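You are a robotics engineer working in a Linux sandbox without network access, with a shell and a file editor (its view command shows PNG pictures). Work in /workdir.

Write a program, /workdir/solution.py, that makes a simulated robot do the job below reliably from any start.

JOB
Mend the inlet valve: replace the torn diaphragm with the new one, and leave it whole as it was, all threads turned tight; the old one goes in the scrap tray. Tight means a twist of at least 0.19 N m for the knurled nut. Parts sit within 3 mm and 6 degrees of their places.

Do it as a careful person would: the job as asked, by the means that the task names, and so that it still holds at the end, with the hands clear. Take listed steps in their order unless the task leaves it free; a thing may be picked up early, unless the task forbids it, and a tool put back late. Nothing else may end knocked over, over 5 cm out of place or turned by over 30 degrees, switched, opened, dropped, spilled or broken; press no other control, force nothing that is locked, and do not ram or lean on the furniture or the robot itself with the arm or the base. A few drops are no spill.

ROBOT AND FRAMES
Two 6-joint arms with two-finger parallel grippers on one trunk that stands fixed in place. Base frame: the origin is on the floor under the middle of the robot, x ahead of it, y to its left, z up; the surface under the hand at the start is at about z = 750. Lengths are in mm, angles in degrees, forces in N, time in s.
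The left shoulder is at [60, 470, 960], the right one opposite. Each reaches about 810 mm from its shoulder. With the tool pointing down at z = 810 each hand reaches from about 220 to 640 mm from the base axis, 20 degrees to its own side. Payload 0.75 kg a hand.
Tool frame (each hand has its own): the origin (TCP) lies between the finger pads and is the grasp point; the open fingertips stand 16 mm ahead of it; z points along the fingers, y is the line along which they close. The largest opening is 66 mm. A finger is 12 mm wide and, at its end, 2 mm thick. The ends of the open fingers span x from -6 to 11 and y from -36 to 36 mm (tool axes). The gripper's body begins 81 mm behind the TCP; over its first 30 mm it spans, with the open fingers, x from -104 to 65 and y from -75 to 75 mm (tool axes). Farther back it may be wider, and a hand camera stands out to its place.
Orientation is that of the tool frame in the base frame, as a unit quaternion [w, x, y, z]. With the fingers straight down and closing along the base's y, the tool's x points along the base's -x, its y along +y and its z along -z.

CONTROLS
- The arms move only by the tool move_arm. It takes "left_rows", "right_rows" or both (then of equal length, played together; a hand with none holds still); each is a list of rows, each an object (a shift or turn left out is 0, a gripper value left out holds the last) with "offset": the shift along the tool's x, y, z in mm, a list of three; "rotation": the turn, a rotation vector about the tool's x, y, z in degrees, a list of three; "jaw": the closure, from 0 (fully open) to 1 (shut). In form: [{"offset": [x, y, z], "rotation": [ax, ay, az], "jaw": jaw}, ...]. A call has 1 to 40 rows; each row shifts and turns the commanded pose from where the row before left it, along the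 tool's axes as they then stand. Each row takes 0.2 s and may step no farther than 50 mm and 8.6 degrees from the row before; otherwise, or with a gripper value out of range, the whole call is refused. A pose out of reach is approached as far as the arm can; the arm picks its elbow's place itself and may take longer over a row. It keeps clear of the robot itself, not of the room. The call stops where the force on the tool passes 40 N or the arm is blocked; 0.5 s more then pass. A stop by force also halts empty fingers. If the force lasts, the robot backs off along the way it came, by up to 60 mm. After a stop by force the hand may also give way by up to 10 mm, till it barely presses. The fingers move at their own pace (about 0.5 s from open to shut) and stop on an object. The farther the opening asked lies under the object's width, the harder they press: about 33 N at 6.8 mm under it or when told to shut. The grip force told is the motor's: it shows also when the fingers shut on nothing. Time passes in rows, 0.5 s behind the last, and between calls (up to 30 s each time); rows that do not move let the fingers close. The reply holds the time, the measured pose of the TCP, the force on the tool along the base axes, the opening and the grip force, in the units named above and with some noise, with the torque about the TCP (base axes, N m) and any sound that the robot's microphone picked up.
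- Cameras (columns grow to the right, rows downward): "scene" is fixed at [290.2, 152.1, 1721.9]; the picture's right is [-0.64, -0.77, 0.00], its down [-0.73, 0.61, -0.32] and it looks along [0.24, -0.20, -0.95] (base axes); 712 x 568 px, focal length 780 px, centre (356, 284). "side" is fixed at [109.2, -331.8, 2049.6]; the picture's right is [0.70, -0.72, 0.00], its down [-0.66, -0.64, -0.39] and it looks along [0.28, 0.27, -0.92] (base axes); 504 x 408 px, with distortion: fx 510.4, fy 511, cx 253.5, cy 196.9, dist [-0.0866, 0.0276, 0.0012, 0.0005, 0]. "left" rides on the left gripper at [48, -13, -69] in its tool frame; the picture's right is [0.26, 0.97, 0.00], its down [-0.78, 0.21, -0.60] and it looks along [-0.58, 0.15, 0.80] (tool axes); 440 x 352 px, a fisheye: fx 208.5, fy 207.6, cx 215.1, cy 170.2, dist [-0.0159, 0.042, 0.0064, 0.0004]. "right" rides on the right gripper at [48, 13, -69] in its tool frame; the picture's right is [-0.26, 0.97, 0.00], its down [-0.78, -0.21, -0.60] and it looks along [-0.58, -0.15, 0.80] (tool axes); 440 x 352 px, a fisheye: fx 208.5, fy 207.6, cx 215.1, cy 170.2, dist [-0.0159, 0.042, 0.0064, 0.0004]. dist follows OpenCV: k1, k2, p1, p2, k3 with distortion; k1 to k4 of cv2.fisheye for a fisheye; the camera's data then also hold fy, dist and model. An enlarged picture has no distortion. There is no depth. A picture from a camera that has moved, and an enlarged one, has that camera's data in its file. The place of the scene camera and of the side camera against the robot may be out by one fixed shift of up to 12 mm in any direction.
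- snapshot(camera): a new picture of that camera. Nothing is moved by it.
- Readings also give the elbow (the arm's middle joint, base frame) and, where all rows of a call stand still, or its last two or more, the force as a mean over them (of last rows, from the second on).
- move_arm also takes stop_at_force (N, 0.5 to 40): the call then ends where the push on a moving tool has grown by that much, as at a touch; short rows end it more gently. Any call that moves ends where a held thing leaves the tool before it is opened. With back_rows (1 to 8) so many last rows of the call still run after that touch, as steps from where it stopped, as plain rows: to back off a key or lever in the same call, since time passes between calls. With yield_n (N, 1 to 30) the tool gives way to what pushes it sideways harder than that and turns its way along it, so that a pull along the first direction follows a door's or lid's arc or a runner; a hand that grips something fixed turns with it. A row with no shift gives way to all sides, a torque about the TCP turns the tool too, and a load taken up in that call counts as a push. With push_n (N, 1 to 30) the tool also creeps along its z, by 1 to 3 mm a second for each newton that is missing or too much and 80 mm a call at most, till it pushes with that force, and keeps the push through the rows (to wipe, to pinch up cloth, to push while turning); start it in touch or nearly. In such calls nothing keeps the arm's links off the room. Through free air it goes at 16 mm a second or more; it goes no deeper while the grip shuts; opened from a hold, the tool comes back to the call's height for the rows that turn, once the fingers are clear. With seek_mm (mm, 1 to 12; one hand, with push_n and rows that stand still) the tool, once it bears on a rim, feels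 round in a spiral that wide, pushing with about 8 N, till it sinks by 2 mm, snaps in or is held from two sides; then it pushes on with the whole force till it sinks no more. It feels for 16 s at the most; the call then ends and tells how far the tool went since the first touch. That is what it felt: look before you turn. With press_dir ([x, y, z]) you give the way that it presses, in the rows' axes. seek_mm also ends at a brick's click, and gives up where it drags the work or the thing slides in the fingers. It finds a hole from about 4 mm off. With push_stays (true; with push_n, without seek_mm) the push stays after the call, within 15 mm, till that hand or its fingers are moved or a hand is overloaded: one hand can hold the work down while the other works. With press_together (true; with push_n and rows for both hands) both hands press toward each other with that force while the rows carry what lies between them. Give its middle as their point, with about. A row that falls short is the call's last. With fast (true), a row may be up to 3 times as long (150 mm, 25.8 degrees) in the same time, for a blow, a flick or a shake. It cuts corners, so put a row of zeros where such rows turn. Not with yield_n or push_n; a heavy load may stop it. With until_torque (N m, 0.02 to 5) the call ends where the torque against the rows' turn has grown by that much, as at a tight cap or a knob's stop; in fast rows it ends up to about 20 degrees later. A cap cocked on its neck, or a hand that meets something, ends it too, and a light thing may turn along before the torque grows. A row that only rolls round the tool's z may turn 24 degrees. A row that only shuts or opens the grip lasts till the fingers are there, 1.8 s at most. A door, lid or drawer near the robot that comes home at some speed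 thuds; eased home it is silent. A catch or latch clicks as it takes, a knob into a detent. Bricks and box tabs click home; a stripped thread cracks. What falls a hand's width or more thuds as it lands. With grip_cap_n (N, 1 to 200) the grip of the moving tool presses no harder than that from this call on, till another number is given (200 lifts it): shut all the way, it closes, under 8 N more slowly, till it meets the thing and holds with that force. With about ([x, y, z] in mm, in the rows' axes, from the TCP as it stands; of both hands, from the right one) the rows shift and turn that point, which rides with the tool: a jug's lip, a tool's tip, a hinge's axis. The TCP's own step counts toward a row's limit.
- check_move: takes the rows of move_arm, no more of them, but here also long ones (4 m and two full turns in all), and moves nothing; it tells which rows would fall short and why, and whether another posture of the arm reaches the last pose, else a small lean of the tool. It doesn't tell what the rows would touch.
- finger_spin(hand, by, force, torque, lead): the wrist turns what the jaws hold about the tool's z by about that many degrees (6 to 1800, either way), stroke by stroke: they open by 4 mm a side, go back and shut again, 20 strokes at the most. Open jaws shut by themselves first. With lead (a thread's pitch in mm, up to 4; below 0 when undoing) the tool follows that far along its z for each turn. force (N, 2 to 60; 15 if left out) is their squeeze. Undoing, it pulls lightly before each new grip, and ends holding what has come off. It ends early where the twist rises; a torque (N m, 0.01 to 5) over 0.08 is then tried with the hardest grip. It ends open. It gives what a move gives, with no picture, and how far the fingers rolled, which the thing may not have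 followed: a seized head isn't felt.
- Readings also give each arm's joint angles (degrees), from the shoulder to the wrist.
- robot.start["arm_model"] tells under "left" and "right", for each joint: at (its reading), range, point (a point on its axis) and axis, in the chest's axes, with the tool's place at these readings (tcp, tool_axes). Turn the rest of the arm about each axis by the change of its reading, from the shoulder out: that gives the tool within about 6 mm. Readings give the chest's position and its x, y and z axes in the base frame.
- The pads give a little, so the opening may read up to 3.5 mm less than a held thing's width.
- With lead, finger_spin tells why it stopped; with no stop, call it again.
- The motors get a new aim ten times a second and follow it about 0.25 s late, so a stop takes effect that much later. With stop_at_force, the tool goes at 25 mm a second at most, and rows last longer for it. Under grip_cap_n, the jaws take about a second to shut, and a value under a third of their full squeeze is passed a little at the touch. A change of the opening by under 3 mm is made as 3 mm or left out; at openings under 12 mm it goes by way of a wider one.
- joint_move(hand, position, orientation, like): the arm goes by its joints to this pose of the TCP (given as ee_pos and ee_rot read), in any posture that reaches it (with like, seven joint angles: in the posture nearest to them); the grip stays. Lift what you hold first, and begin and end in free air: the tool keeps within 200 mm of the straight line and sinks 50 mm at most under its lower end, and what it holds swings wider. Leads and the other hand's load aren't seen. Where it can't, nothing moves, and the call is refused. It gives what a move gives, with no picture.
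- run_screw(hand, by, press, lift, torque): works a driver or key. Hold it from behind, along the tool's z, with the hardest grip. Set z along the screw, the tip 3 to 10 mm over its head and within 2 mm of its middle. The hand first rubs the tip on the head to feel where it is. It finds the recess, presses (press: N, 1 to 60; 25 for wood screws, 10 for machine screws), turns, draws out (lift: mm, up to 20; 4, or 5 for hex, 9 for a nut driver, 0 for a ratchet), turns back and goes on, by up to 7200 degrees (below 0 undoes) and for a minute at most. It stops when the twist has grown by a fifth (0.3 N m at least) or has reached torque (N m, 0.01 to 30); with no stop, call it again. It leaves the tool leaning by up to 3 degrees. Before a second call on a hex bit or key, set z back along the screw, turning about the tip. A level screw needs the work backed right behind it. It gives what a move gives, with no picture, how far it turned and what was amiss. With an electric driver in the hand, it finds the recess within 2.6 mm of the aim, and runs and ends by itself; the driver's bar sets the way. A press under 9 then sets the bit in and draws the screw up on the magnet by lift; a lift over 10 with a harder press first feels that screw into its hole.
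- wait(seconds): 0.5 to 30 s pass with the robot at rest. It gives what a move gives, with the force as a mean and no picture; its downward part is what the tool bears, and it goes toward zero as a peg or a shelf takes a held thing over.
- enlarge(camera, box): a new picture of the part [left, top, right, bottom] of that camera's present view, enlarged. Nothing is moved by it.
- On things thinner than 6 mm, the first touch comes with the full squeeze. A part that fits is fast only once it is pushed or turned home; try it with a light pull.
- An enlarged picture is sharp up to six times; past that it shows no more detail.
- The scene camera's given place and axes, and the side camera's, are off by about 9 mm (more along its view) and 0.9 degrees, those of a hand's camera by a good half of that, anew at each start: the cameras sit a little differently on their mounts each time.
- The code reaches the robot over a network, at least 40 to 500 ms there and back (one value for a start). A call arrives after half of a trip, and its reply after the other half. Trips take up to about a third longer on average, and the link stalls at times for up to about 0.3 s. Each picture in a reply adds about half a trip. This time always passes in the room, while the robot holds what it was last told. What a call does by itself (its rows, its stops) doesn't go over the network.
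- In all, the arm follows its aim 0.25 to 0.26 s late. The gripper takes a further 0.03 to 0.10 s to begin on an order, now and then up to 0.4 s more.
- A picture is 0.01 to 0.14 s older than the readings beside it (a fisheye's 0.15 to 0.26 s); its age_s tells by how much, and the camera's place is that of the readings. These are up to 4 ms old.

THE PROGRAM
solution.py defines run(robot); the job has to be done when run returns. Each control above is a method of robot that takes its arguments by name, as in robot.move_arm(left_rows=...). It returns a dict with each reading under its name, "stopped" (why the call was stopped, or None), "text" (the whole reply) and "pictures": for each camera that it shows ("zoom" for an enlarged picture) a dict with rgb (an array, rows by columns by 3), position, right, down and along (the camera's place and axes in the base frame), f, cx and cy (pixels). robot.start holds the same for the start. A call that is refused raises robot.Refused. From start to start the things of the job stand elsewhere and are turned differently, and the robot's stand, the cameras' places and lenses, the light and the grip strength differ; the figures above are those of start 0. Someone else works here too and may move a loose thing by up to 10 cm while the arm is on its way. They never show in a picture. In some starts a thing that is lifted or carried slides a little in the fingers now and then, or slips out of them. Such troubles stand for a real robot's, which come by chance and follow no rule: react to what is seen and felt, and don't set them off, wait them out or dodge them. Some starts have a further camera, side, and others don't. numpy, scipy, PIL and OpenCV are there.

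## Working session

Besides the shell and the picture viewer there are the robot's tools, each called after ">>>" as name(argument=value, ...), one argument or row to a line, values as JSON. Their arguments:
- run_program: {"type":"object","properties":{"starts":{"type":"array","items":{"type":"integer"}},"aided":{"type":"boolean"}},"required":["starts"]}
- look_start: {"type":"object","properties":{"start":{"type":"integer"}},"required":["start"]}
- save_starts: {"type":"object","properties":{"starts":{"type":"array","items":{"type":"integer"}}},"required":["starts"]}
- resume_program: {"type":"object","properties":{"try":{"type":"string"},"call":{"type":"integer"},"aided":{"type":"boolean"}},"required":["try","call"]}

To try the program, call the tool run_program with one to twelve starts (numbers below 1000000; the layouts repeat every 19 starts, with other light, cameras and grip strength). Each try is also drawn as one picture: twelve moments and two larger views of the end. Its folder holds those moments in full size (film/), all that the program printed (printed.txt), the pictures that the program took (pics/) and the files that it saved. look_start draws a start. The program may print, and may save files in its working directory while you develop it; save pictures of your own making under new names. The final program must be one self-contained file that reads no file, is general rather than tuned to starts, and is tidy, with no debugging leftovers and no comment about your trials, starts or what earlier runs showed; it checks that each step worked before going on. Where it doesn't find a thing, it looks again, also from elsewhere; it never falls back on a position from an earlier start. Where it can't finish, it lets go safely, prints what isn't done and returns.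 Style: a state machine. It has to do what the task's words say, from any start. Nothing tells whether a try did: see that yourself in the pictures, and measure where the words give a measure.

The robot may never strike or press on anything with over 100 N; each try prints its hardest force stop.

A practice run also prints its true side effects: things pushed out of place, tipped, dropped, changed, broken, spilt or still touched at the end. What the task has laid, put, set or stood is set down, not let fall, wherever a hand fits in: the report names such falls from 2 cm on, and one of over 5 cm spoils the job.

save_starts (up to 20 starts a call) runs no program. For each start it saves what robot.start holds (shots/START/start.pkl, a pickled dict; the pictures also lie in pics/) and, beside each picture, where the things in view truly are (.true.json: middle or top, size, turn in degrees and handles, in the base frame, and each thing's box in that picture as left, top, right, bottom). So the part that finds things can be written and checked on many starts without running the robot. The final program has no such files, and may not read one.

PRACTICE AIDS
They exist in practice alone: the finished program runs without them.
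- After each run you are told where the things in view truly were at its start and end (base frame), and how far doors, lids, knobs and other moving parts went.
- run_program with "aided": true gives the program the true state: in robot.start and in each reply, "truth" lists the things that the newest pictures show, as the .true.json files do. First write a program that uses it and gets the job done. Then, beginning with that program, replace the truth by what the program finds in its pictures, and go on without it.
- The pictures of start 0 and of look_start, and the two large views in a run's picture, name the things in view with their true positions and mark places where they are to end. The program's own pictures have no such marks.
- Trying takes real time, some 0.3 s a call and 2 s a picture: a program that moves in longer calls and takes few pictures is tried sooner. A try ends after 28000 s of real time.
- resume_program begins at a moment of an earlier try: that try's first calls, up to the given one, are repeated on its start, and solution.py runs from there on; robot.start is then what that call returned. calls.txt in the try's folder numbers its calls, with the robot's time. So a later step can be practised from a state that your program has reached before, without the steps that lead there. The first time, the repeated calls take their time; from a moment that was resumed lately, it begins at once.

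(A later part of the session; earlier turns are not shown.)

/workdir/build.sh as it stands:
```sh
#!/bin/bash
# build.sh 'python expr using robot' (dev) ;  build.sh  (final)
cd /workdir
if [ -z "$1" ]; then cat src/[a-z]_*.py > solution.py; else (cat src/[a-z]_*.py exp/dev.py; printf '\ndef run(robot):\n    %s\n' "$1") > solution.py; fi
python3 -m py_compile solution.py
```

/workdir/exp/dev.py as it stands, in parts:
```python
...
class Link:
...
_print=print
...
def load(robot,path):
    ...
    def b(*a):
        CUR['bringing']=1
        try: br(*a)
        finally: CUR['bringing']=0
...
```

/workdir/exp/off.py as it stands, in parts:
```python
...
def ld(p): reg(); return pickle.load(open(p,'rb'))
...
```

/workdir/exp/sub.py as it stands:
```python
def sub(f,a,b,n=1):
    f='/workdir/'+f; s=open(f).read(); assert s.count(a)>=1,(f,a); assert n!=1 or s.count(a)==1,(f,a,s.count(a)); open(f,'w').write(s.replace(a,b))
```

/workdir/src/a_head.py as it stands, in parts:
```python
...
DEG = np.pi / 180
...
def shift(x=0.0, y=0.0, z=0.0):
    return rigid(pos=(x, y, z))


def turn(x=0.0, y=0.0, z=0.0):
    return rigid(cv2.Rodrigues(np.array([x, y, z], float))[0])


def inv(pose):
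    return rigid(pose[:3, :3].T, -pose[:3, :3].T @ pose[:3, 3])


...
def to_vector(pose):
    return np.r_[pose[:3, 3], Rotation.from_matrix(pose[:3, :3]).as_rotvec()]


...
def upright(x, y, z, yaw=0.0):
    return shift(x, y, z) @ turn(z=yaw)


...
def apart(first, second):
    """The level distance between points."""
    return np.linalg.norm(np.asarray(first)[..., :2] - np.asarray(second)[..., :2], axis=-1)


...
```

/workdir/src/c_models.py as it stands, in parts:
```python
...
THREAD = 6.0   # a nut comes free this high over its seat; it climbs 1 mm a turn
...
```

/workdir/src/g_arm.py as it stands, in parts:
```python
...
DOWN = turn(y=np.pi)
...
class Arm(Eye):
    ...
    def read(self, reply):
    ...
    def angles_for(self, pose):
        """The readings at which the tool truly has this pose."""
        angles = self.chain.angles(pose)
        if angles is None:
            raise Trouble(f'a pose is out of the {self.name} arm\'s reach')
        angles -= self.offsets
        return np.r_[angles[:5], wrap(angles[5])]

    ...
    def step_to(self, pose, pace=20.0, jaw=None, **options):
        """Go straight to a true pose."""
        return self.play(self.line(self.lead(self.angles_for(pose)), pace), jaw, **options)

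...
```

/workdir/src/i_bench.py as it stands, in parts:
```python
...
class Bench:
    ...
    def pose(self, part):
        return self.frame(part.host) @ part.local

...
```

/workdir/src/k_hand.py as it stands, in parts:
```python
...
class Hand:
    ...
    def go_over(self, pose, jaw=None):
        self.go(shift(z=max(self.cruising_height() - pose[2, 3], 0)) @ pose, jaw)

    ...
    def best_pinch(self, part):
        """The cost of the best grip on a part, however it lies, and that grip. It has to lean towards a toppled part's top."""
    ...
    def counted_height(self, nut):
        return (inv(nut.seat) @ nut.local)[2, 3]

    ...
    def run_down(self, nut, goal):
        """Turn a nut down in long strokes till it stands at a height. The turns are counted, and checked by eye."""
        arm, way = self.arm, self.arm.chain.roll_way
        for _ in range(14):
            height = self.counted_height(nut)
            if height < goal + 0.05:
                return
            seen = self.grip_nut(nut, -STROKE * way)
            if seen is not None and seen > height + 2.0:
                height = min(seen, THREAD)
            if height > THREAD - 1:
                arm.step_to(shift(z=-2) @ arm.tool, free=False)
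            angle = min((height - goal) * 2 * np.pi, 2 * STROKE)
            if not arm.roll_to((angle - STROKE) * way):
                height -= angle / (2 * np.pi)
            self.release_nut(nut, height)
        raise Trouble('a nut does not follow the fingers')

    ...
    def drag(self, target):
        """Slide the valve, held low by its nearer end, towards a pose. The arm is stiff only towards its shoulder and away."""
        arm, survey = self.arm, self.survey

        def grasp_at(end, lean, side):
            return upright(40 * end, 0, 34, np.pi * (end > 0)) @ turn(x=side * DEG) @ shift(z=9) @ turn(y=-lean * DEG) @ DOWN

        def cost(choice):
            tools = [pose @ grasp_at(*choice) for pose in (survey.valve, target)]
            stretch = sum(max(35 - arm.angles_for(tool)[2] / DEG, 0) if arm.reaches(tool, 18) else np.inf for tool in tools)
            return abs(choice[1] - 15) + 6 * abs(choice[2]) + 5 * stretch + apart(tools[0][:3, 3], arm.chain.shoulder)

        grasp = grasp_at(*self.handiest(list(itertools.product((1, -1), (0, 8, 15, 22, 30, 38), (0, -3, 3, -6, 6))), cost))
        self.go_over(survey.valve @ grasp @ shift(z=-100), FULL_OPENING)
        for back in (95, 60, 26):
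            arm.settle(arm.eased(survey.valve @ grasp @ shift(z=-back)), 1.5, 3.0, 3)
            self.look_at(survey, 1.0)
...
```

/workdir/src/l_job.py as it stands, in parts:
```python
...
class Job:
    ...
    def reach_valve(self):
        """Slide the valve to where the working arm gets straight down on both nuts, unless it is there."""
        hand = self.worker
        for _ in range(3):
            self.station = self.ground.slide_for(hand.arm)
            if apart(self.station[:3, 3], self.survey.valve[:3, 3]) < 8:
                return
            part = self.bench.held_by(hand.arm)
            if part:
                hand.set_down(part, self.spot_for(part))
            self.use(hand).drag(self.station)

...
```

View /workdir/runs/064_start166/film.png

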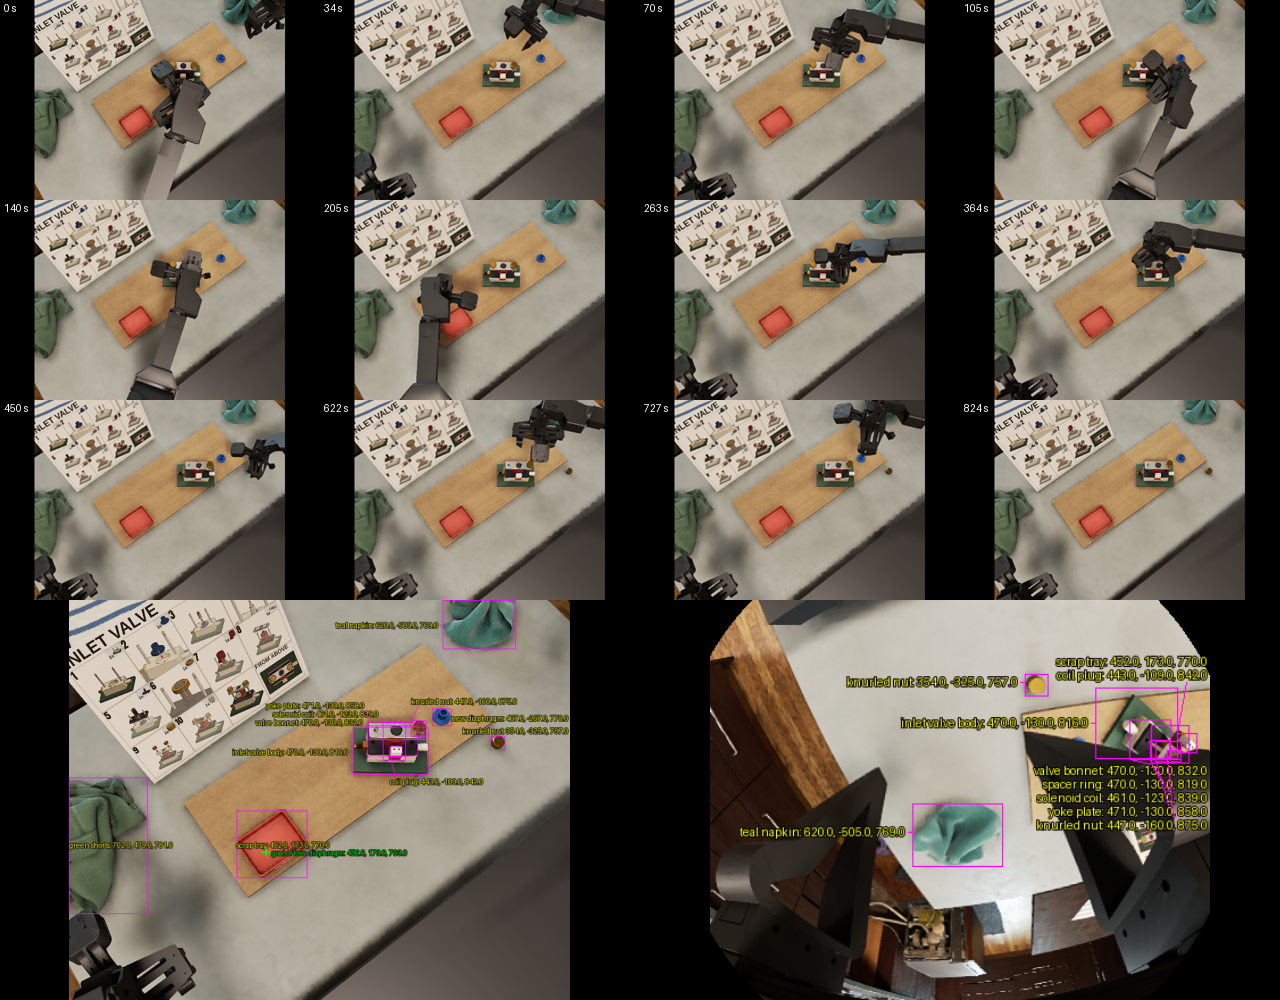

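View /workdir/runs/064_start163/film.png

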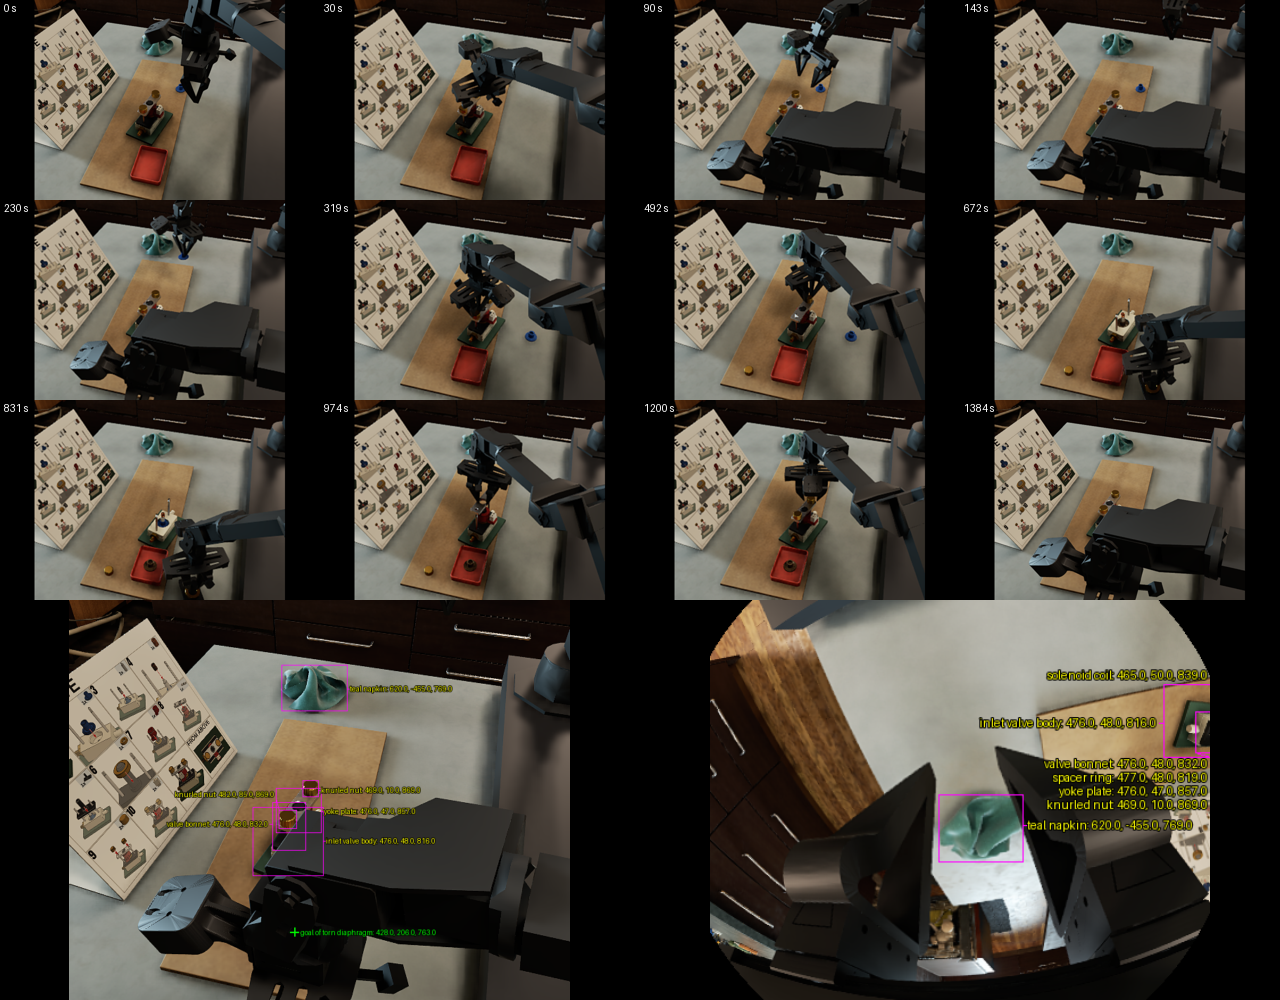

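```bash
cd /workdir && awk '/STATE scrap_old/{p=1} /STATE put_back/{p=0} p' runs/064_start163/trace.txt | sed 's/knurled //; s/  */ /g' | cut -c1-150; echo; awk '$1>=133 && $1<=300' runs/062_start154/trace.txt | grep -v "see#\|settle" | sed 's/knurled //; s/  */ /g' | cut -c1-110
```

```text
 948 === STATE scrap_old t 1335

 134 jaw 0 56.4
 135 shove [-9. -8. 2.] [456.6 -18.8 803. ] [ 6. 2. -4.] yaw 135.9
 136 shove [-11. -9. 1.] [456.1 -18.9 803.1] [-1. -5. -4.] yaw 135.8
 137 shove [-13. -11. 0.] [455.3 -19.2 803.5] [-0. -7. -4.] yaw 135.8
 138 shove [-14. -12. -0.] [453.3 -19.5 804.1] [ 2. -2. -3.] yaw 134.5
 139 shove [-15. -13. -1.] [453.1 -19.9 804.1] [24. 26. 2.] yaw 134.5
 140 shove [-17. -15. 1.] [453. -20.1 804.1] [27. 30. -0.] yaw 134.5
 141 STOP stopped in row 1 (right hand): the force on the tool passed its limit at 40 N (the readings are from
 141 shove [-18. -16. 2.] [453.1 -19.4 804.1] [ 5. 8. -0.] yaw 134.5
 143 jaw 66.0 66.0
 146 dragged [ 3. 36.3 0.2 -0. -0. 1.1]
 146 DRAG [484. -46. 759.] [454. -66. 759.]
 158 jaw 0 56.1
 159 shove [-10. -7. 2.] [453.4 -20.2 802.8] [16. 15. -4.] yaw 136.6
 160 shove [-12. -8. 1.] [453.1 -20.6 803. ] [27. 28. -4.] yaw 136.6
 161 shove [-14. -9. 0.] [452.8 -21. 802.8] [28. 28. -4.] yaw 136.6
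 162 shove [-16. -10. -0.] [452.6 -20.6 803. ] [18. 23. 3.] yaw 136.7
 163 shove [-18. -12. 2.] [452.6 -20.7 803.1] [11. 14. 2.] yaw 136.7
 164 shove [-20. -13. 3.] [452.5 -20.8 803. ] [16. 21. -0.] yaw 136.7
 165 shove [-21. -15. 4.] [452.3 -21. 803.2] [20. 26. 0.] yaw 136.6
 166 shove [-23. -17. 5.] [452.2 -21.1 803.3] [20. 27. 0.] yaw 136.6
 167 shove [-24. -19. 6.] [452.1 -21. 803.5] [ 9. 10. -1.] yaw 136.6
 168 shove [-24. -19. 6.] [452.1 -21. 803.5] [ 9. 9. -3.] yaw 136.6
 169 shove [-24. -19. 6.] [451.9 -21.3 803.5] [22. 28. -2.] yaw 136.6
 170 shove [-24. -19. 6.] [451.8 -21.4 803.5] [22. 28. -1.] yaw 136.6
 171 shove [-24. -19. 6.] [451.8 -21.4 803.5] [21. 27. -2.] yaw 136.6
 172 shove [-24. -19. 6.] [451.7 -21.5 803.4] [17. 21. -2.] yaw 136.6
 174 jaw 66.0 66.0
 177 dragged [ 8. 34.3 0.3 -0. -0. 0.2]
 177 DRAG [483. -47. 760.] [458. -72. 760.]
 194 jaw 0 56.4
 195 shove [-9. -8. 2.] [451.9 -20.4 802.8] [22. 27. -5.] yaw 136.8
 196 shove [-10. -10. 1.] [451.9 -20.4 802.9] [12. 11. -5.] yaw 136.8
 197 shove [-12. -12. -0.] [451.8 -20.2 803. ] [ 5. 1. -6.] yaw 136.8
 198 shove [-13. -13. -2.] [449.9 -21.6 802.9] [-2. -8. -1.] yaw 135.7
 199 shove [-14. -14. -2.] [447.8 -23.1 803.5] [-3. -8. -3.] yaw 135.2
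 200 shove [-14. -15. -2.] [447.6 -23.5 803.4] [24. 29. -1.] yaw 135.2
 201 shove [-16. -17. -2.] [447.2 -24. 803.7] [25. 30. -1.] yaw 135.3
 202 STOP stopped in row 1 (right hand): the force on the tool passed its limit at 40 N (the readings are from
 202 shove [-17. -18. -1.] [446.6 -23.8 803.7] [-13. -17. -3.] yaw 135.8
 204 jaw 66.0 66.0
 207 dragged [ 0.8 28.9 0. -0. -0. -0.6]
 207 spot torn diaphragm [300. 20. 751.]
 207 spot yoke [ 460. -424. 751.]
 207 spot bonnet [ 300. -144. 751.]
 207 spot coil [ 300. -252. 751.]
 207 spot nut [ 432. -284. 760.]
 207 spot nut [264. -52. 751.]
 207 === STATE take_off_nuts t 306
 207 DRAG [478. -51. 760.] [458. -71. 760.]
 220 jaw 0 55.8
 221 shove [-9. -8. 2.] [448.2 -23.7 802.6] [22. 25. -4.] yaw 137.3
 222 shove [-10. -10. 1.] [448. -23.8 802.8] [10. 8. -7.] yaw 137.3
 223 shove [-12. -12. -1.] [446.4 -24.5 802.6] [ 6. 4. -6.] yaw 136.7
 224 shove [-13. -13. -2.] [446. -24.8 802.6] [24. 28. -0.] yaw 136.5
 225 shove [-14. -14. -2.] [445.6 -25.2 802.7] [ 8. 7. -4.] yaw 136.3
 226 STOP stopped in row 1 (right hand): the force on the tool passed its limit at 40 N (the readings are from
 226 shove [-15. -16. -3.] [445.5 -25. 802.6] [ 1. 2. -3.] yaw 136.4
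 228 jaw 66.0 66.0
 231 dragged [-1.5 24.3 -0.1 0. -0. -0.5]
 231 DRAG [474. -52. 760.] [454. -67. 760.]
 243 jaw 0 56.1
 244 shove [-10. -7. 2.] [443.9 -24.9 802.8] [ 0. -7. -9.] yaw 136.1
 245 shove [-12. -9. -1.] [443.4 -25.3 802.8] [20. 21. -3.] yaw 136.0
 246 shove [-13. -10. -1.] [438.9 -25.2 802.9] [ -3. -11. -5.] yaw 134.5
 247 shove [-12. -12. -3.] [438.5 -25.7 802.8] [23. 29. -1.] yaw 134.4
 248 shove [-14. -13. -2.] [438.5 -26.2 803.1] [20. 24. -2.] yaw 134.3
 249 shove [-16. -14. -2.] [438.3 -26.5 803.2] [25. 30. -2.] yaw 134.3
 250 shove [-17. -16. -2.] [438.2 -26.6 803.2] [26. 29. -1.] yaw 134.3
 251 STOP stopped in row 1 (right hand): the force on the tool passed its limit at 40 N (the readings are from
 251 shove [-19. -17. -2.] [437.8 -27.2 802.8] [-2. -2. -0.] yaw 133.3
 253 jaw 66.0 66.0
 256 dragged [ 1.5 16.9 -0.3 0. -0. -2.3]
 256 DRAG [467. -56. 760.] [457. -71. 760.]
 270 jaw 0 55.8
 271 shove [ -7. -11. 2.] [492.2 -84.4 803.9] [15. 18. -6.] yaw -45.9
 272 shove [ -8. -13. 0.] [491.5 -88.5 804.2] [-2. 3. -6.] yaw -44.9
 273 shove [ -9. -12. -2.] [492.4 -92.3 804.1] [27. 23. -2.] yaw -43.5
 274 shove [-13. -9. -2.] [491.4 -93.8 803.9] [29. 20. -3.] yaw -44.1
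 275 shove [-15. -9. -2.] [490.3 -95.5 803.9] [31. 19. -3.] yaw -45.1
 276 shove [-18. -8. -2.] [485.9 -95.9 803.9] [19. 10. -2.] yaw -42.9
 278 jaw 66.0 66.0
 281 dragged [ 1.5 2.1 0.2 0. -0. 2.4]
 281 UNSCREW right nut t 398
 285 height -0.1 count 0.0
 290 jaw 0 24.1
 291 roll -141 lag -0.8 Mz -0.05 op 24.1
 293 jaw 38 38.1
 296 height 0.7 count 0.8
 299 jaw 0 24.1
 300 roll -141 lag -0.2 Mz -0.07 op 24.1
```

```bash
cd /workdir && cp -r src old_src_064 && python3 - <<'E'
exec(open('exp/sub.py').read())
sub('src/k_hand.py',"""            if seen is not None and seen > height + 2.0:
                height = min(seen, THREAD)
""","""            if seen is not None and seen > max(height + 3.0, THREAD - 1.5):   # it has not caught the thread
                height = THREAD
""")
sub('src/k_hand.py',"""        arm, survey = self.arm, self.survey

        def grasp_at(end, lean, side):
            return upright(40 * end, 0, 34, np.pi * (end > 0)) @ turn(x=side * DEG) @ shift(z=9) @ turn(y=-lean * DEG) @ DOWN
""","""        arm, survey = self.arm, self.survey
        # The hand's body has to stay over the nuts.
        height = 37 + max((self.counted_height(nut) for nut in self.bench.nuts if nut.host is survey), default=0)

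        def grasp_at(end, lean, side):
            return upright(40 * end, 0, height, np.pi * (end > 0)) @ turn(x=side * DEG) @ shift(z=9) @ turn(y=-lean * DEG) @ DOWN
""")
sub('src/l_job.py',"""            if apart(self.station[:3, 3], self.survey.valve[:3, 3]) < 8:
""","""            if apart(self.station[:3, 3], self.survey.valve[:3, 3]) < 8 + 3 * self.failures.get(self.state, 0):
""")
E
grep -n "def judge_seat" -A16 src/i_bench.py; grep -n "NUT_REACH" src/*.py | head -3; ls runs/064_start166/s03*; ./build.sh "drive(load(robot,'/workdir/runs/064_start166/s0340_take_off_nuts.pkl'),'strip')"
```

```text
38:    def judge_seat(self):
39-        """Whether it was seen in its seat or on its thread. If so it is taken to lie just there, as there is little play."""
40-        miss = inv(self.seat) @ self.local
41-        height = np.clip(miss[2, 3], 0, self.thread)
42-        self.seated = (np.hypot(*miss[:2, 3]) < 3.2 and abs(miss[2, 3] - height) < 2.6 and lean_of(miss) < 5.5 * DEG
43-                       and (not self.yaws or abs(yaw_of(miss)) < 4.5 * DEG))
44-        if self.seated:
45-            self.local = self.seat @ upright(0, 0, height, yaw_of(miss))
46-        return self.seated
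47-
48-
49-def ends_swapped(view, pose):
50-    """A nut is bored from below only. Gives 1 where the end in view belies a pose, -1 where it agrees, 0 where none shows."""
51-    facing = unit(inv(pose @ shift(z=6.6))[:3, 3])[2]
52-    rings = corners_of([disc('any', radius, 13.25 * (facing > 0)) for radius in (2, 3, 4, 7)])
53-    *inner, outer = log_colour(view.colours(view.project(apply(pose, rings)).reshape(4, -1, 2)))
54-    bored = np.mean(np.any((inner < outer.min(0) - 0.12) | (inner > outer.max(0) + 0.12), axis=2)) > 0.25
src/j_ground.py:8:NUT_REACH = 566.0   # how far from a shoulder the fingers still point straight down on a nut with ease
src/j_ground.py:133:        cost = np.linalg.norm(slides, axis=1) + 3 * np.maximum(reach - NUT_REACH, 0) + 20 * np.maximum(reach - NUT_REACH - 10, 0)
src/j_ground.py:142:        if farther_stud(valve, arm) < NUT_REACH + 6:
runs/064_start166/s0322_recover.pkl
runs/064_start166/s0323_recover.pkl
runs/064_start166/s0340_take_off_nuts.pkl
runs/064_start166/s0352_recover.pkl
runs/064_start166/s0360_take_off_nuts.pkl
runs/064_start166/s0373_recover.pkl
runs/064_start166/s0381_take_off_nuts.pkl
runs/064_start166/s0394_recover.pkl
```

```bash
cd /workdir && python3 - <<'E'
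exec(open('exp/sub.py').read())
sub('src/k_hand.py',"""   # it has not caught the thread
                height = THREAD
""","""   # it has not caught the thread
                height = min(seen - 0.5, THREAD)
""")
E
./build.sh "j=load(robot,'/workdir/runs/064_start166/s0340_take_off_nuts.pkl'); j.failures.clear(); drive(j)"
```

```text
(no output)
```

>>> resume_program(
  try="064_start166",
  call=340,
)

```text
start 166: the program ran to its end; ended at 963 s after 184 calls; force stops 0; side effects: inlet board is still touched; inlet body is still touched; inlet plunger is still touched; picture: runs/065_start166/film.png
truly, at the start (base frame, mm): inlet valve body middle [501.0, -84.0, 816.0], turned -128.0 degrees; new diaphragm middle [466.0, -266.0, 770.0], turned -45.0 degrees; valve bonnet middle [501.0, -84.0, 832.0], turned -128.0 degrees; solenoid coil middle [492.0, -77.0, 839.0], turned -128.0 degrees; yoke plate middle [501.0, -84.0, 857.0], turned -128.0 degrees; coil plug middle [474.0, -62.0, 842.0], turned -128.0 degrees; knurled nut middle [525.0, -54.0, 869.0], turned -128.0 degrees; knurled nut middle [478.0, -114.0, 869.0], turned -128.0 degrees; inlet scrap top [452.0, 174.0, 763.0], turned -90.0 degrees; scrap tray middle [452.0, 174.0, 770.0], turned -90.0 degrees; inlet valve parts board middle [511.0, -41.0, 754.0], turned -90.0 degrees; teal napkin middle [620.0, -505.0, 769.0], its own corners [[691.0, -513.0, 752.0], [665.0, -587.0, 751.0], [624.0, -536.0, 799.0], [642.0, -422.0, 751.0]], 26% lying open
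truly, at the end (base frame, mm): inlet valve body middle [460.0, -137.0, 819.0], turned -127.0 degrees; new diaphragm middle [465.0, -268.0, 770.0], turned -45.0 degrees; plunger middle [450.0, -134.0, 825.0], turned -127.0 degrees; return spring middle [443.0, -130.0, 838.0], turned -127.0 degrees; valve bonnet middle [272.0, -77.0, 768.0], turned -115.0 degrees; spacer ring middle [276.0, -79.0, 769.0], turned -115.0 degrees; solenoid coil middle [301.0, -246.0, 765.0], turned -90.0 degrees; yoke plate middle [448.0, -441.0, 754.0], turned 180.0 degrees; coil plug middle [277.0, -246.0, 768.0], turned -90.0 degrees; knurled nut middle [354.0, -325.0, 757.0], turned -29.0 degrees; knurled nut middle [537.0, -301.0, 766.0], turned -147.0 degrees; torn diaphragm middle [458.0, -137.0, 806.0], turned -127.0 degrees; inlet scrap top [450.0, 172.0, 763.0], turned -90.0 degrees; inlet valve parts board middle [510.0, -43.0, 754.0], turned -90.0 degrees; teal napkin middle [620.0, -505.0, 769.0], its own corners [[691.0, -513.0, 752.0], [665.0, -587.0, 751.0], [624.0, -536.0, 799.0], [642.0, -422.0, 751.0]], 26% lying open; scrap tray middle [450.0, 172.0, 770.0], turned -90.0 degrees
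take_off_nuts: something has slipped out of the right hand @371
strip: something has slipped out of the right hand @464
strip: a pose is beyond the right arm's joints @514
strip: the right arm was stopped on its way: stopped in row 9 (right hand): the arm was blocked (hand on something outside); the commanded pose is now the measured one @524
recover: a pose is beyond the right arm's joints @524
recover: a pose is beyond the right arm's joints @524
recover: a pose is beyond the right arm's joints @524
recover: a pose is beyond the right arm's joints @524
recover: a pose is beyond the right arm's joints @524
Not done: the right hand is not clear: a pose is beyond the right arm's joints @524
Not done: the right hand is not clear: a pose is beyond the right arm's joints @524
Not done: the new diaphragm is not fitted; the bonnet is not fitted; the spacer ring is not fitted; the coil is not fitted; the yoke is not fitted; the nuts are not tightened; the torn diaphragm is not in the scrap tray; strip was given up. @524
```

```bash
cd /workdir && awk '($1>=340 && $1<=372) || $1>=452' runs/065_start166/trace.txt | sed 's/knurled //; s/  */ /g' | cut -c1-170
```

```text
 340 === STATE take_off_nuts t 632
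 340 DRAG [ 475. -127. 758.] [ 470. -137. 758.]
 343 settle [-0.3 1.2 0.2]
 344 see#0 r valve 0.75 n350 [-0.2 -0.5 0.5 -0.1 0. 0. ]
 346 settle [0.9 0.5 0.4]
 347 see#1 r valve 0.73 n323 [-0.2 -0.1 -0.2 -0. 0. -0. ]
 348 settle [-0.2 0.5 0.5]
 349 see#2 r valve 0.75 n321 [-0.1 -0.2 -0.2 0.1 -0.1 0.1]
 350 settle [0. 0.2 0.1]
 351 jaw 0 55.8
 352 shove [ -6. -12. 2.] [ 450.1 -158.2 810.1] [16. 21. -7.] yaw -126.8
 353 shove [ -7. -14. 0.] [ 449.9 -158.7 810.1] [12. 17. -0.] yaw -127.1
 354 shove [ -9. -15. 1.] [ 449.9 -158.8 810.1] [17. 19. -0.] yaw -127.1
 355 shove [-11. -16. 2.] [ 449.3 -160.5 810.1] [12. 18. 0.] yaw -127.0
 356 shove [-12. -17. 3.] [ 448.7 -161.5 810.2] [17. 21. -0.] yaw -126.8
 357 shove [-13. -18. 3.] [ 447.7 -163. 810.1] [16. 21. 0.] yaw -126.5
 358 shove [-15. -19. 4.] [ 446. -166. 810.1] [16. 20. -0.] yaw -126.5
 360 jaw 66.0 65.8
 363 see#3 r valve 0.70 n305 [-0.7 0.2 0.4 0.1 0. 0.1]
 363 see#4 r valve 0.72 n314 [-0.7 0.2 0.5 0.1 0. 0.1]
 363 dragged [-2.4 -1.1 0.1 -0. -0. 0.2]
 363 UNSCREW right nut t 667
 367 see#5 r valve 0.87 n706 [ 0.5 0.5 0.1 -0. -0.2 0.1]
 367 see#6 r nut 0.93 n53 [ 0.1 -0.1 1.3 0. 0. 0. ]
 367 height 7.3 count 6.0
 368 settle [-0.9 -1.2 -1.4]
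 369 settle [-0.4 -0.5 -0. ]
 370 jaw 0 24.1
 371 STOP stopped in row 6 (right hand): the held thing left the tool; the commanded pose is now the measured 
 371 PRINT take_off_nuts: something has slipped out of the right hand
 371 === STATE recover t 685
 453 see#27 r valve 0.94 n338 [ 0.3 -0.1 -0.2 0.1 0.1 0. ]
 455 see#28 r valve 0.91 n271 [-0.3 0.3 0.3 0.1 0.2 -0. ]
 457 settle [0.5 0.4 0.7]
 458 jaw 0 19.2
 461 see#29 r bonnet@hand 0.97 n141 [-0.5 0.3 -0. 0.1 0.2 -0.1]
 461 spot bonnet [ 304. -132. 749.]
 461 SET_DOWN right bonnet t 836
 464 STOP stopped in row 6 (right hand): the held thing left the tool; the commanded pose is now the measured 
 464 SOUND heard: thud
 464 PRINT strip: something has slipped out of the right hand
 464 === STATE recover t 842
 466 jaw 26 26.0
 471 see#30 r valve 0.98 n289 [-0.6 0.7 0. 0.2 0.2 -0. ]
 480 strays [[294.0, -75.0, 754.0], [494.0, 414.0, 754.0], [294.0, -501.0, 754.0], [535.0, 257.0, 763.0], [265.0, 354.0, 754.0], [326.0, 313.0, 754.0], [777.0, 200.0, 754
 480 EXAMINE right bonnet t 870
 484 exam#0 75/0.77/L107-sp; 39/0.77/L104-sp; 1/0.46/L99
 487 exam#0 236/0.94/L107-sp; 130/0.74/L105-sp; 101/0.72/L98
 490 exam#0 335/0.97/L106-sp; 217/0.91/L107-sp; 196/0.76/L105
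 490 refined 335 -> 335 [305. -83. 774.] lean 106 yaw -114
 490 FOUND bonnet [305. -83. 774.] lean 106 yaw -114 on None 335 0.95
 490 EXAMINE right spacer ring t 894
 494 exam#1 29/0.67/L115; 15/0.59/L66; 5/0.21/L106
 497 exam#1 111/0.99/L117; 98/0.99/L64; 30/0.95/L7
 500 exam#1 194/0.87/L117; 178/0.85/L62; -15/0.26/L7
 500 refined 194 -> 194 [286. -75. 766.] lean 117 yaw -25
 500 refined -15 -> -15 [282. -73. 760.] lean 7 yaw 1
 500 sits False [ 0.5 -1.7 8.3 8.4 8.2 -88.6]
 500 FOUND spacer ring [286. -75. 766.] lean 117 yaw -25 on bonnet 194 0.93
 500 === STATE strip t 918
 500 pinch right 17.8 lean 72 slant 34
 500 pinch left 18.5 lean 72 slant 34
 500 spot bonnet [ 304. -132. 749.]
 500 PICK right bonnet t 918
 504 see#31 r bonnet 0.95 n147 [ 0.9 -0.3 1.4 -0.6 0.2 0.6]
 506 see#32 r bonnet 0.95 n164 [-0.1 -0.3 0.3 0. -0. 0.1]
 514 PRINT strip: a pose is beyond the right arm's joints
 514 === STATE recover t 943
 516 jaw 48.0 48.0
 522 see#33 r valve 0.91 n164 [ 0.5 0.1 -0.2 0.6 0.5 0.1]
 522 === STATE strip t 956
 522 pinch right 18.4 lean 72 slant 34
 522 pinch left 19.1 lean 72 slant 34
 522 spot bonnet [ 304. -132. 749.]
 522 PICK right bonnet t 956
 524 STOP stopped in row 9 (right hand): the arm was blocked (hand on something outside); the commanded pose i
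 524 PRINT strip: the right arm was stopped on its way: stopped in row 9 (right hand): the arm was blocked (hand on something outside); the commanded pose is now the meas
 524 === STATE recover t 963
 524 PRINT recover: a pose is beyond the right arm's joints
 524 === STATE recover t 963
 524 PRINT recover: a pose is beyond the right arm's joints
 524 === STATE recover t 963
 524 PRINT recover: a pose is beyond the right arm's joints
 524 === STATE recover t 963
 524 PRINT recover: a pose is beyond the right arm's joints
 524 === STATE recover t 963
 524 PRINT recover: a pose is beyond the right arm's joints
 524 PRINT Not done: the right hand is not clear: a pose is beyond the right arm's joints
 524 PRINT Not done: the right hand is not clear: a pose is beyond the right arm's joints
 524 PRINT Not done: the new diaphragm is not fitted; the bonnet is not fitted; the spacer ring is not fitted; the coil is not fitted; the yoke is not fitted; the nuts ar
```

View /workdir/runs/065_start166/film.png

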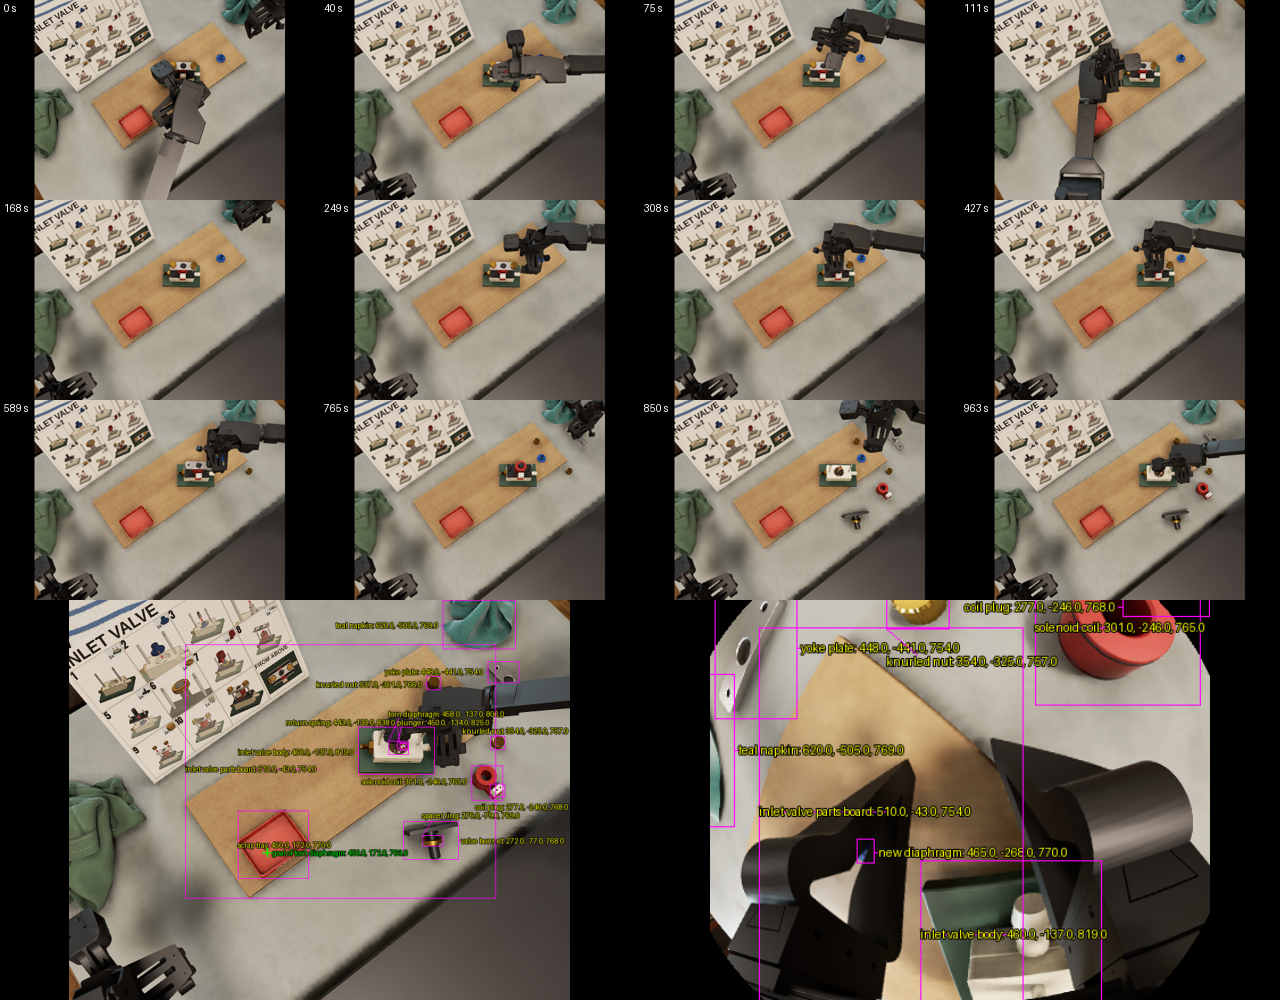

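```bash
cd /workdir && sed -n 264,318p src/k_hand.py
```

```text
    def best_pinch(self, part):
        """The cost of the best grip on a part, however it lies, and that grip. It has to lean towards a toppled part's top."""
        pose, choices, best = self.bench.pose(part), [], (np.inf, None)
        floor, level = lowest(part.solids, pose), np.arctan2(pose[2, 1], pose[2, 0])
        holds = [(0, level + yaw * DEG) for yaw in range(0, 360, 15)]
        if part is self.bench.yoke:
            holds = itertools.product((0, -20, 20, -35, 35), np.radians(part.yaws))
        fingers = finger_solids(part.width)
        for (along, yaw), lean in itertools.product(holds, np.arange(-165, 166, 3) * DEG):
            tool = pose @ shift(along) @ self.grasp_on(part, yaw, lean)
            if lean_of(tool @ DOWN) < MOST_LEAN + 2 * DEG:
                tool = shift(z=max(floor + 1.8 - lowest(fingers, tool), 0)) @ tool
                choices.append(((along / 25) ** 2 + abs(lean) + 20 * max(abs(lean) - MOST_LEAN, 0), tool))
        for cost, tool in sorted(choices, key=lambda choice: choice[0]):
            if cost < best[0]:
                cost += self.effort(tool)
            if cost < best[0]:
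                best = min(best, (cost + self.hindrance(part, inv(pose) @ tool), inv(pose) @ tool), key=lambda choice: choice[0])
        return best

    def has_at_hand(self, part, valve=None):
        """Whether a part stands upright on the board or the table, where the hand gets straight down on it."""
        pose = self.bench.pose(part)
        return lean_of(pose) < 6 * DEG and pose[2, 3] < self.bench.level + 8 and any(
            self.arm.reaches(levelled(pose) @ grasp, 34) and self.clearance(levelled(pose) @ grasp, valve) > 12
            and np.isfinite(self.hindrance(part, grasp)) for grasp in self.grasps(part))

    def tool_for(self, part, pose):
        """The tool's pose that gives the held part a pose."""
        return pose @ inv(self.arm.mount @ part.local)

    def pick(self, part, grasp=None):
        """Grip a part, straight from its top unless another grip is given, and lift it clear."""
        arm, bench = self.arm, self.bench
        if part.host is arm:
            return
        if grasp is None:
            stands = [bench.pose(part)] + ([self.survey.valve @ part.seat] if part.yaws else [])
            grasp = self.handiest(self.grasps(part),
                                  lambda grip: self.hindrance(part, grip) + sum(self.effort(pose @ grip) for pose in stands))
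        self.go_over(bench.pose(part) @ grasp @ shift(z=-52), part.opening)
        for back, reach in ((52, 3.0), (24, 1.5)):
            arm.step_to(arm.eased(bench.pose(part) @ grasp @ shift(z=-back)))
            self.look_at(part, reach)
        if np.linalg.norm(arm.settle(bench.pose(part) @ grasp, 0.9, 1.5)) > 3.5:
            raise Trouble(f'the hand does not get down to the {part.name}', part)
        arm.open_to(0, grip_cap_n=part.squeeze if part.squeeze > 20 or bench.plunger.host is part else 5)
        if not self.holds(part):
            raise Trouble(f'the grip on the {part.name} is {arm.opening} mm wide', part)
        self.take(part)
        arm.rise(arm.tool[2, 3] + 8, 2.0)
        self.lift(part)

    def take(self, part):
        """Note that a gripped part goes with the hand from now on."""
```

```bash
cd /workdir && python3 -W ignore - <<'E'
exec(open('/workdir/exp/off.py').read())
class R: start={}; Refused=Exception
job=load(R,'/workdir/runs/065_start166/s0500_strip.pkl'); arm=job.worker.arm
_print(np.degrees(arm.chain.range).round())
L=ld('/workdir/runs/065_start166/log.pkl')
f=lambda v:' '.join('%6.1f'%x for x in np.degrees(v))
for nm,q0,a0,q,aim,F,M,n,known,call in L:
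    if 498<=call: _print(call,'n%2d'%n,'k%d'%known,'q0',f(q0),'| q',f(q),'| aim',f(aim),'|',arm.chain.pose(q+arm.offsets)[:3,3].round(),F.round())
E
sed -n 505,525p runs/065_start166/calls.txt | cut -c1-250; tail -5 runs/065_start166/calls.txt | cut -c1-400
```

```text
[[-175.  175.]
 [-104.   70.]
 [   2.  178.]
 [-175.  175.]
 [-105.  126.]
 [-175.  175.]]
499 n29 k1 q0   57.3   26.1   79.5   -4.1   76.5 -103.6 | q   63.9   21.0   87.8   -4.0   73.2  102.7 | aim   64.0   19.4   87.5   -4.0   73.3  103.0 | [263. -71. 923.] [ 8. 14. -0.]
502 n29 k1 q0   63.9   21.0   87.8   -4.0   73.2  102.7 | q   82.0   27.8   83.8  -37.0   82.5  -65.8 | aim   82.2   27.7   82.9  -37.4   82.7  -66.0 | [234. -49. 922.] [-1. -6.  1.]
503 n 6 k1 q0   82.0   27.8   83.8  -37.0   82.5  -65.8 | q   82.0   37.8   88.8  -39.6   70.4  -57.0 | aim   82.2   37.9   89.0  -39.9   69.9  -56.6 | [234. -50. 817.] [0. 1. 4.]
505 n 2 k1 q0   82.0   37.7   88.9  -39.6   70.4  -57.1 | q   82.1   37.8   89.0  -39.7   70.1  -56.9 | aim   80.0   40.2   90.3  -40.6   66.3  -56.6 | [234. -50. 816.] [-0.  3.  4.]
507 n 6 k1 q0   82.1   37.8   89.0  -39.7   70.2  -56.9 | q   82.1   37.8   89.0  -39.7   70.1  -56.9 | aim   78.1   44.3   91.7  -42.1   62.5  -55.8 | [234. -50. 816.] [-0.  4.  4.]
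508 n 5 k1 q0   82.1   37.8   89.0  -39.7   70.1  -56.9 | q   82.1   37.8   89.0  -39.7   70.1  -56.9 | aim   77.7   47.9   92.8  -42.7   61.2  -55.6 | [234. -50. 816.] [0. 3. 4.]
509 n 5 k1 q0   82.1   37.8   89.0  -39.7   70.1  -56.9 | q   82.1   37.8   89.0  -39.7   70.1  -56.9 | aim   77.4   51.0   93.9  -43.1   59.9  -55.5 | [234. -50. 816.] [-0.  3.  4.]
510 n 5 k1 q0   82.1   37.8   89.0  -39.7   70.1  -56.9 | q   82.1   37.8   89.0  -39.7   70.1  -56.9 | aim   77.0   54.2   95.0  -43.5   58.6  -55.4 | [234. -50. 816.] [0. 4. 4.]
511 n 5 k1 q0   82.1   37.8   89.0  -39.7   70.1  -56.9 | q   82.1   37.8   89.0  -39.7   70.1  -56.9 | aim   76.7   57.4   96.1  -43.9   57.3  -55.3 | [234. -50. 816.] [-0.  4.  4.]
512 n 5 k1 q0   82.1   37.8   89.0  -39.7   70.1  -56.9 | q   82.1   37.8   89.0  -39.7   70.1  -56.9 | aim   76.3   60.5   97.2  -44.3   56.0  -55.2 | [234. -50. 816.] [-1.  3.  4.]
513 n 5 k1 q0   82.1   37.8   89.0  -39.7   70.1  -56.9 | q   82.1   37.8   89.0  -39.7   70.1  -56.9 | aim   76.0   63.7   98.4  -44.7   54.7  -55.2 | [234. -50. 816.] [-0.  3.  4.]
514 n 5 k1 q0   82.1   37.8   89.0  -39.7   70.1  -56.9 | q   82.1   37.8   89.0  -39.7   70.1  -56.9 | aim   75.6   66.9   99.5  -45.1   53.4  -55.1 | [234. -50. 816.] [0. 2. 4.]
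515 n 5 k1 q0   82.1   37.8   89.0  -39.7   70.1  -56.9 | q   84.6   37.8   85.8  -39.9   77.1  -57.7 | aim   79.0   64.1   98.2  -43.1   59.0  -56.2 | [220. -47. 836.] [ 0. -6. -3.]
516 n 1 k1 q0   84.6   37.8   85.8  -39.9   77.1  -57.7 | q   84.8   37.8   85.8  -39.9   77.2  -57.8 | aim   79.0   64.1   98.2  -43.1   59.0  -56.2 | [219. -47. 836.] [ 0. -3. -3.]
517 n11 k1 q0   84.8   37.8   85.8  -39.9   77.2  -57.8 | q   87.0   37.4   77.7  -42.2   88.4  -61.1 | aim   81.6   60.1   93.7  -42.4   69.2  -59.4 | [213. -32. 888.] [ 1. -1. -6.]
518 n 3 k1 q0   87.0   37.4   77.7  -42.2   88.4  -61.1 | q   89.0   37.5   69.2  -46.9   99.6  -66.8 | aim   83.7   58.2   89.1  -44.7   79.4  -63.3 | [209. -24. 945.] [ -0. -10.  -2.]
520 n20 k1 q0   89.0   37.5   69.2  -46.9   99.6  -66.8 | q   40.3   16.4   79.8    8.3   88.1    2.1 | aim   35.0   44.6   80.5   -5.7   81.5   -1.3 | [ 368. -161. 1005.] [13. 10.  3.]
524 n20 k0 q0   35.0   44.7   80.7   -5.6   81.2   -1.1 | q   39.3   44.7   82.3  -17.1   77.9  -10.6 | aim   39.3   44.7   82.3  -17.1   77.9  -10.6 | [ 416. -243.  771.] [ 2.  1. -1.]
505 933.5 s move_arm
506 934.2 s enlarge
507 935.5 s move_arm
508 936.6 s move_arm
509 937.7 s move_arm
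510 938.8 s move_arm
511 939.9 s move_arm
512 941.0 s move_arm
513 942.1 s move_arm
514 943.2 s move_arm
515 945.1 s move_arm
516 946.4 s move_arm
517 949.5 s move_arm
518 951.0 s move_arm
519 956.3 s move_arm
520 957.0 s snapshot
521 957.9 s enlarge
522 960.3 s joint_move
523 962.9 s move_arm
519 956.3 s move_arm
520 957.0 s snapshot
521 957.9 s enlarge
522 960.3 s joint_move
523 962.9 s move_arm
```

```bash
cd /workdir && cat src/f_chain.py
```

```text
# ---------------------------------------------------------------- one arm's kinematics

JOINTS = [0, 1, 3, 4, 5, 6]


class Chain:
    """The arm as its motors read it."""

    def __init__(self, model, chest):
        self.zero = np.radians(np.array(model['at'])[JOINTS])
        self.range = np.radians(np.array(model['range'])[JOINTS])
        self.points = apply(chest, np.array(model['point'])[JOINTS])
        self.axes = unit(np.array(model['axis'])[JOINTS] @ chest[:3, :3].T)
        self.tool = chest @ rigid(Rotation.from_matrix(np.transpose(model['tool_axes'])).as_matrix(), model['tcp'])
        self.shoulder = self.points[1]
        self.roll_way = np.sign(self.axes[5] @ self.tool[:3, 2])

    def solve(self, angles):
        """The tool's pose, its Jacobian in base axes, and the elbow's place."""
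        pose, points, axes = np.eye(4), [], []
        for point, axis, angle in zip(self.points, self.axes, angles - self.zero):
            points.append(pose[:3, :3] @ point + pose[:3, 3])
            axes.append(pose[:3, :3] @ axis)
            rot = cv2.Rodrigues(axis * angle)[0]
            pose = pose @ rigid(rot, point - rot @ point)
        pose = pose @ self.tool
        return pose, np.hstack([np.cross(axes, pose[:3, 3] - points), axes]).T, points[2]

    def pose(self, angles):
        return self.solve(angles)[0]

    def rough(self, pose):
        """Joint angles of the usual posture that come near to a pose."""
        x, y = pose[:2, 3] - self.shoulder[:2]
        angles = np.r_[np.arctan2(y, x) * np.sign(self.axes[0, 2]), np.radians([20, 80, 0, 80, 0])]
        now, slopes, _ = self.solve(angles)
        angles[5] = wrap(yaw_of(pose) - yaw_of(now)) * np.sign(slopes[5, 5])
        return angles

    def angles(self, pose, near=None):
        """The joint angles for a pose, sought from near; None where there are none."""
        angles = self.rough(pose) if near is None else np.array(near, float)
        for _ in range(40):
            now, slopes, _ = self.solve(angles)
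            miss = pose_gap(now, pose)
            if np.abs(miss * [1, 1, 1, 300, 300, 300]).max() < 0.01:
                return angles
            step = np.linalg.solve(slopes + 1e-9 * np.eye(6), miss)
            angles += step * min(1.0, 0.3 / np.abs(step).max())
            angles[2] = max(angles[2], 13 * DEG)
        return None


def pose_gap(start, end):
    """The shift and the turn that lead from start to end, in base axes."""
    return np.r_[end[:3, 3] - start[:3, 3], cv2.Rodrigues(end[:3, :3] @ start[:3, :3].T)[0].ravel()]
```

```bash
cd /workdir && grep -n "STAND" src/*.py; cat >> exp/dev.py <<'E'
def probe(robot):
    job=load(robot,'/workdir/runs/065_start166/s0500_strip.pkl'); hand=job.worker; arm=hand.arm; b=job.bench
    grasp=hand.best_pinch(b.bonnet)[1]; pose=b.pose(b.bonnet)@grasp
    hand.go_over(pose@shift(z=-52),48); arm.step_to(pose@shift(z=-52))
    def ask(p):
        s=to_vector(inv(arm.chain.pose(arm.aim))@arm.chain.pose(arm.angles_for(p)))
        return arm.robot.check_move(right_rows=[{'offset':s[:3].tolist(),'rotation':np.degrees(s[3:]).tolist()}])
    r=ask(pose); _print('CHECK',{k:v for k,v in r.items() if 'left' not in k and 'right' not in k})
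    r=ask(shift(x=80)@pose); _print('CHECK',r['text'])
    arm.step_to(pose@shift(z=-24)); r=CUR['link'].last; _print(list(r)); _print(r['text'][:500])
E
./build.sh "probe(robot)"
```

```text
src/c_models.py:43:STAND_EDGE = 186.0   # the plate that bears the arms overhangs the table this far
src/c_models.py:44:STAND = [block('any', 2 * STAND_EDGE, 1140, 795, 833)]
src/i_bench.py:181:        things = [(STAND, np.eye(4)), (TABLE, shift(z=TABLE_TOP if valve is None else self.level - BOARD_THICKNESS))]
src/j_ground.py:111:        cost += weight * np.maximum(STAND_EDGE + margin - PLACES[..., 0], 0)
```

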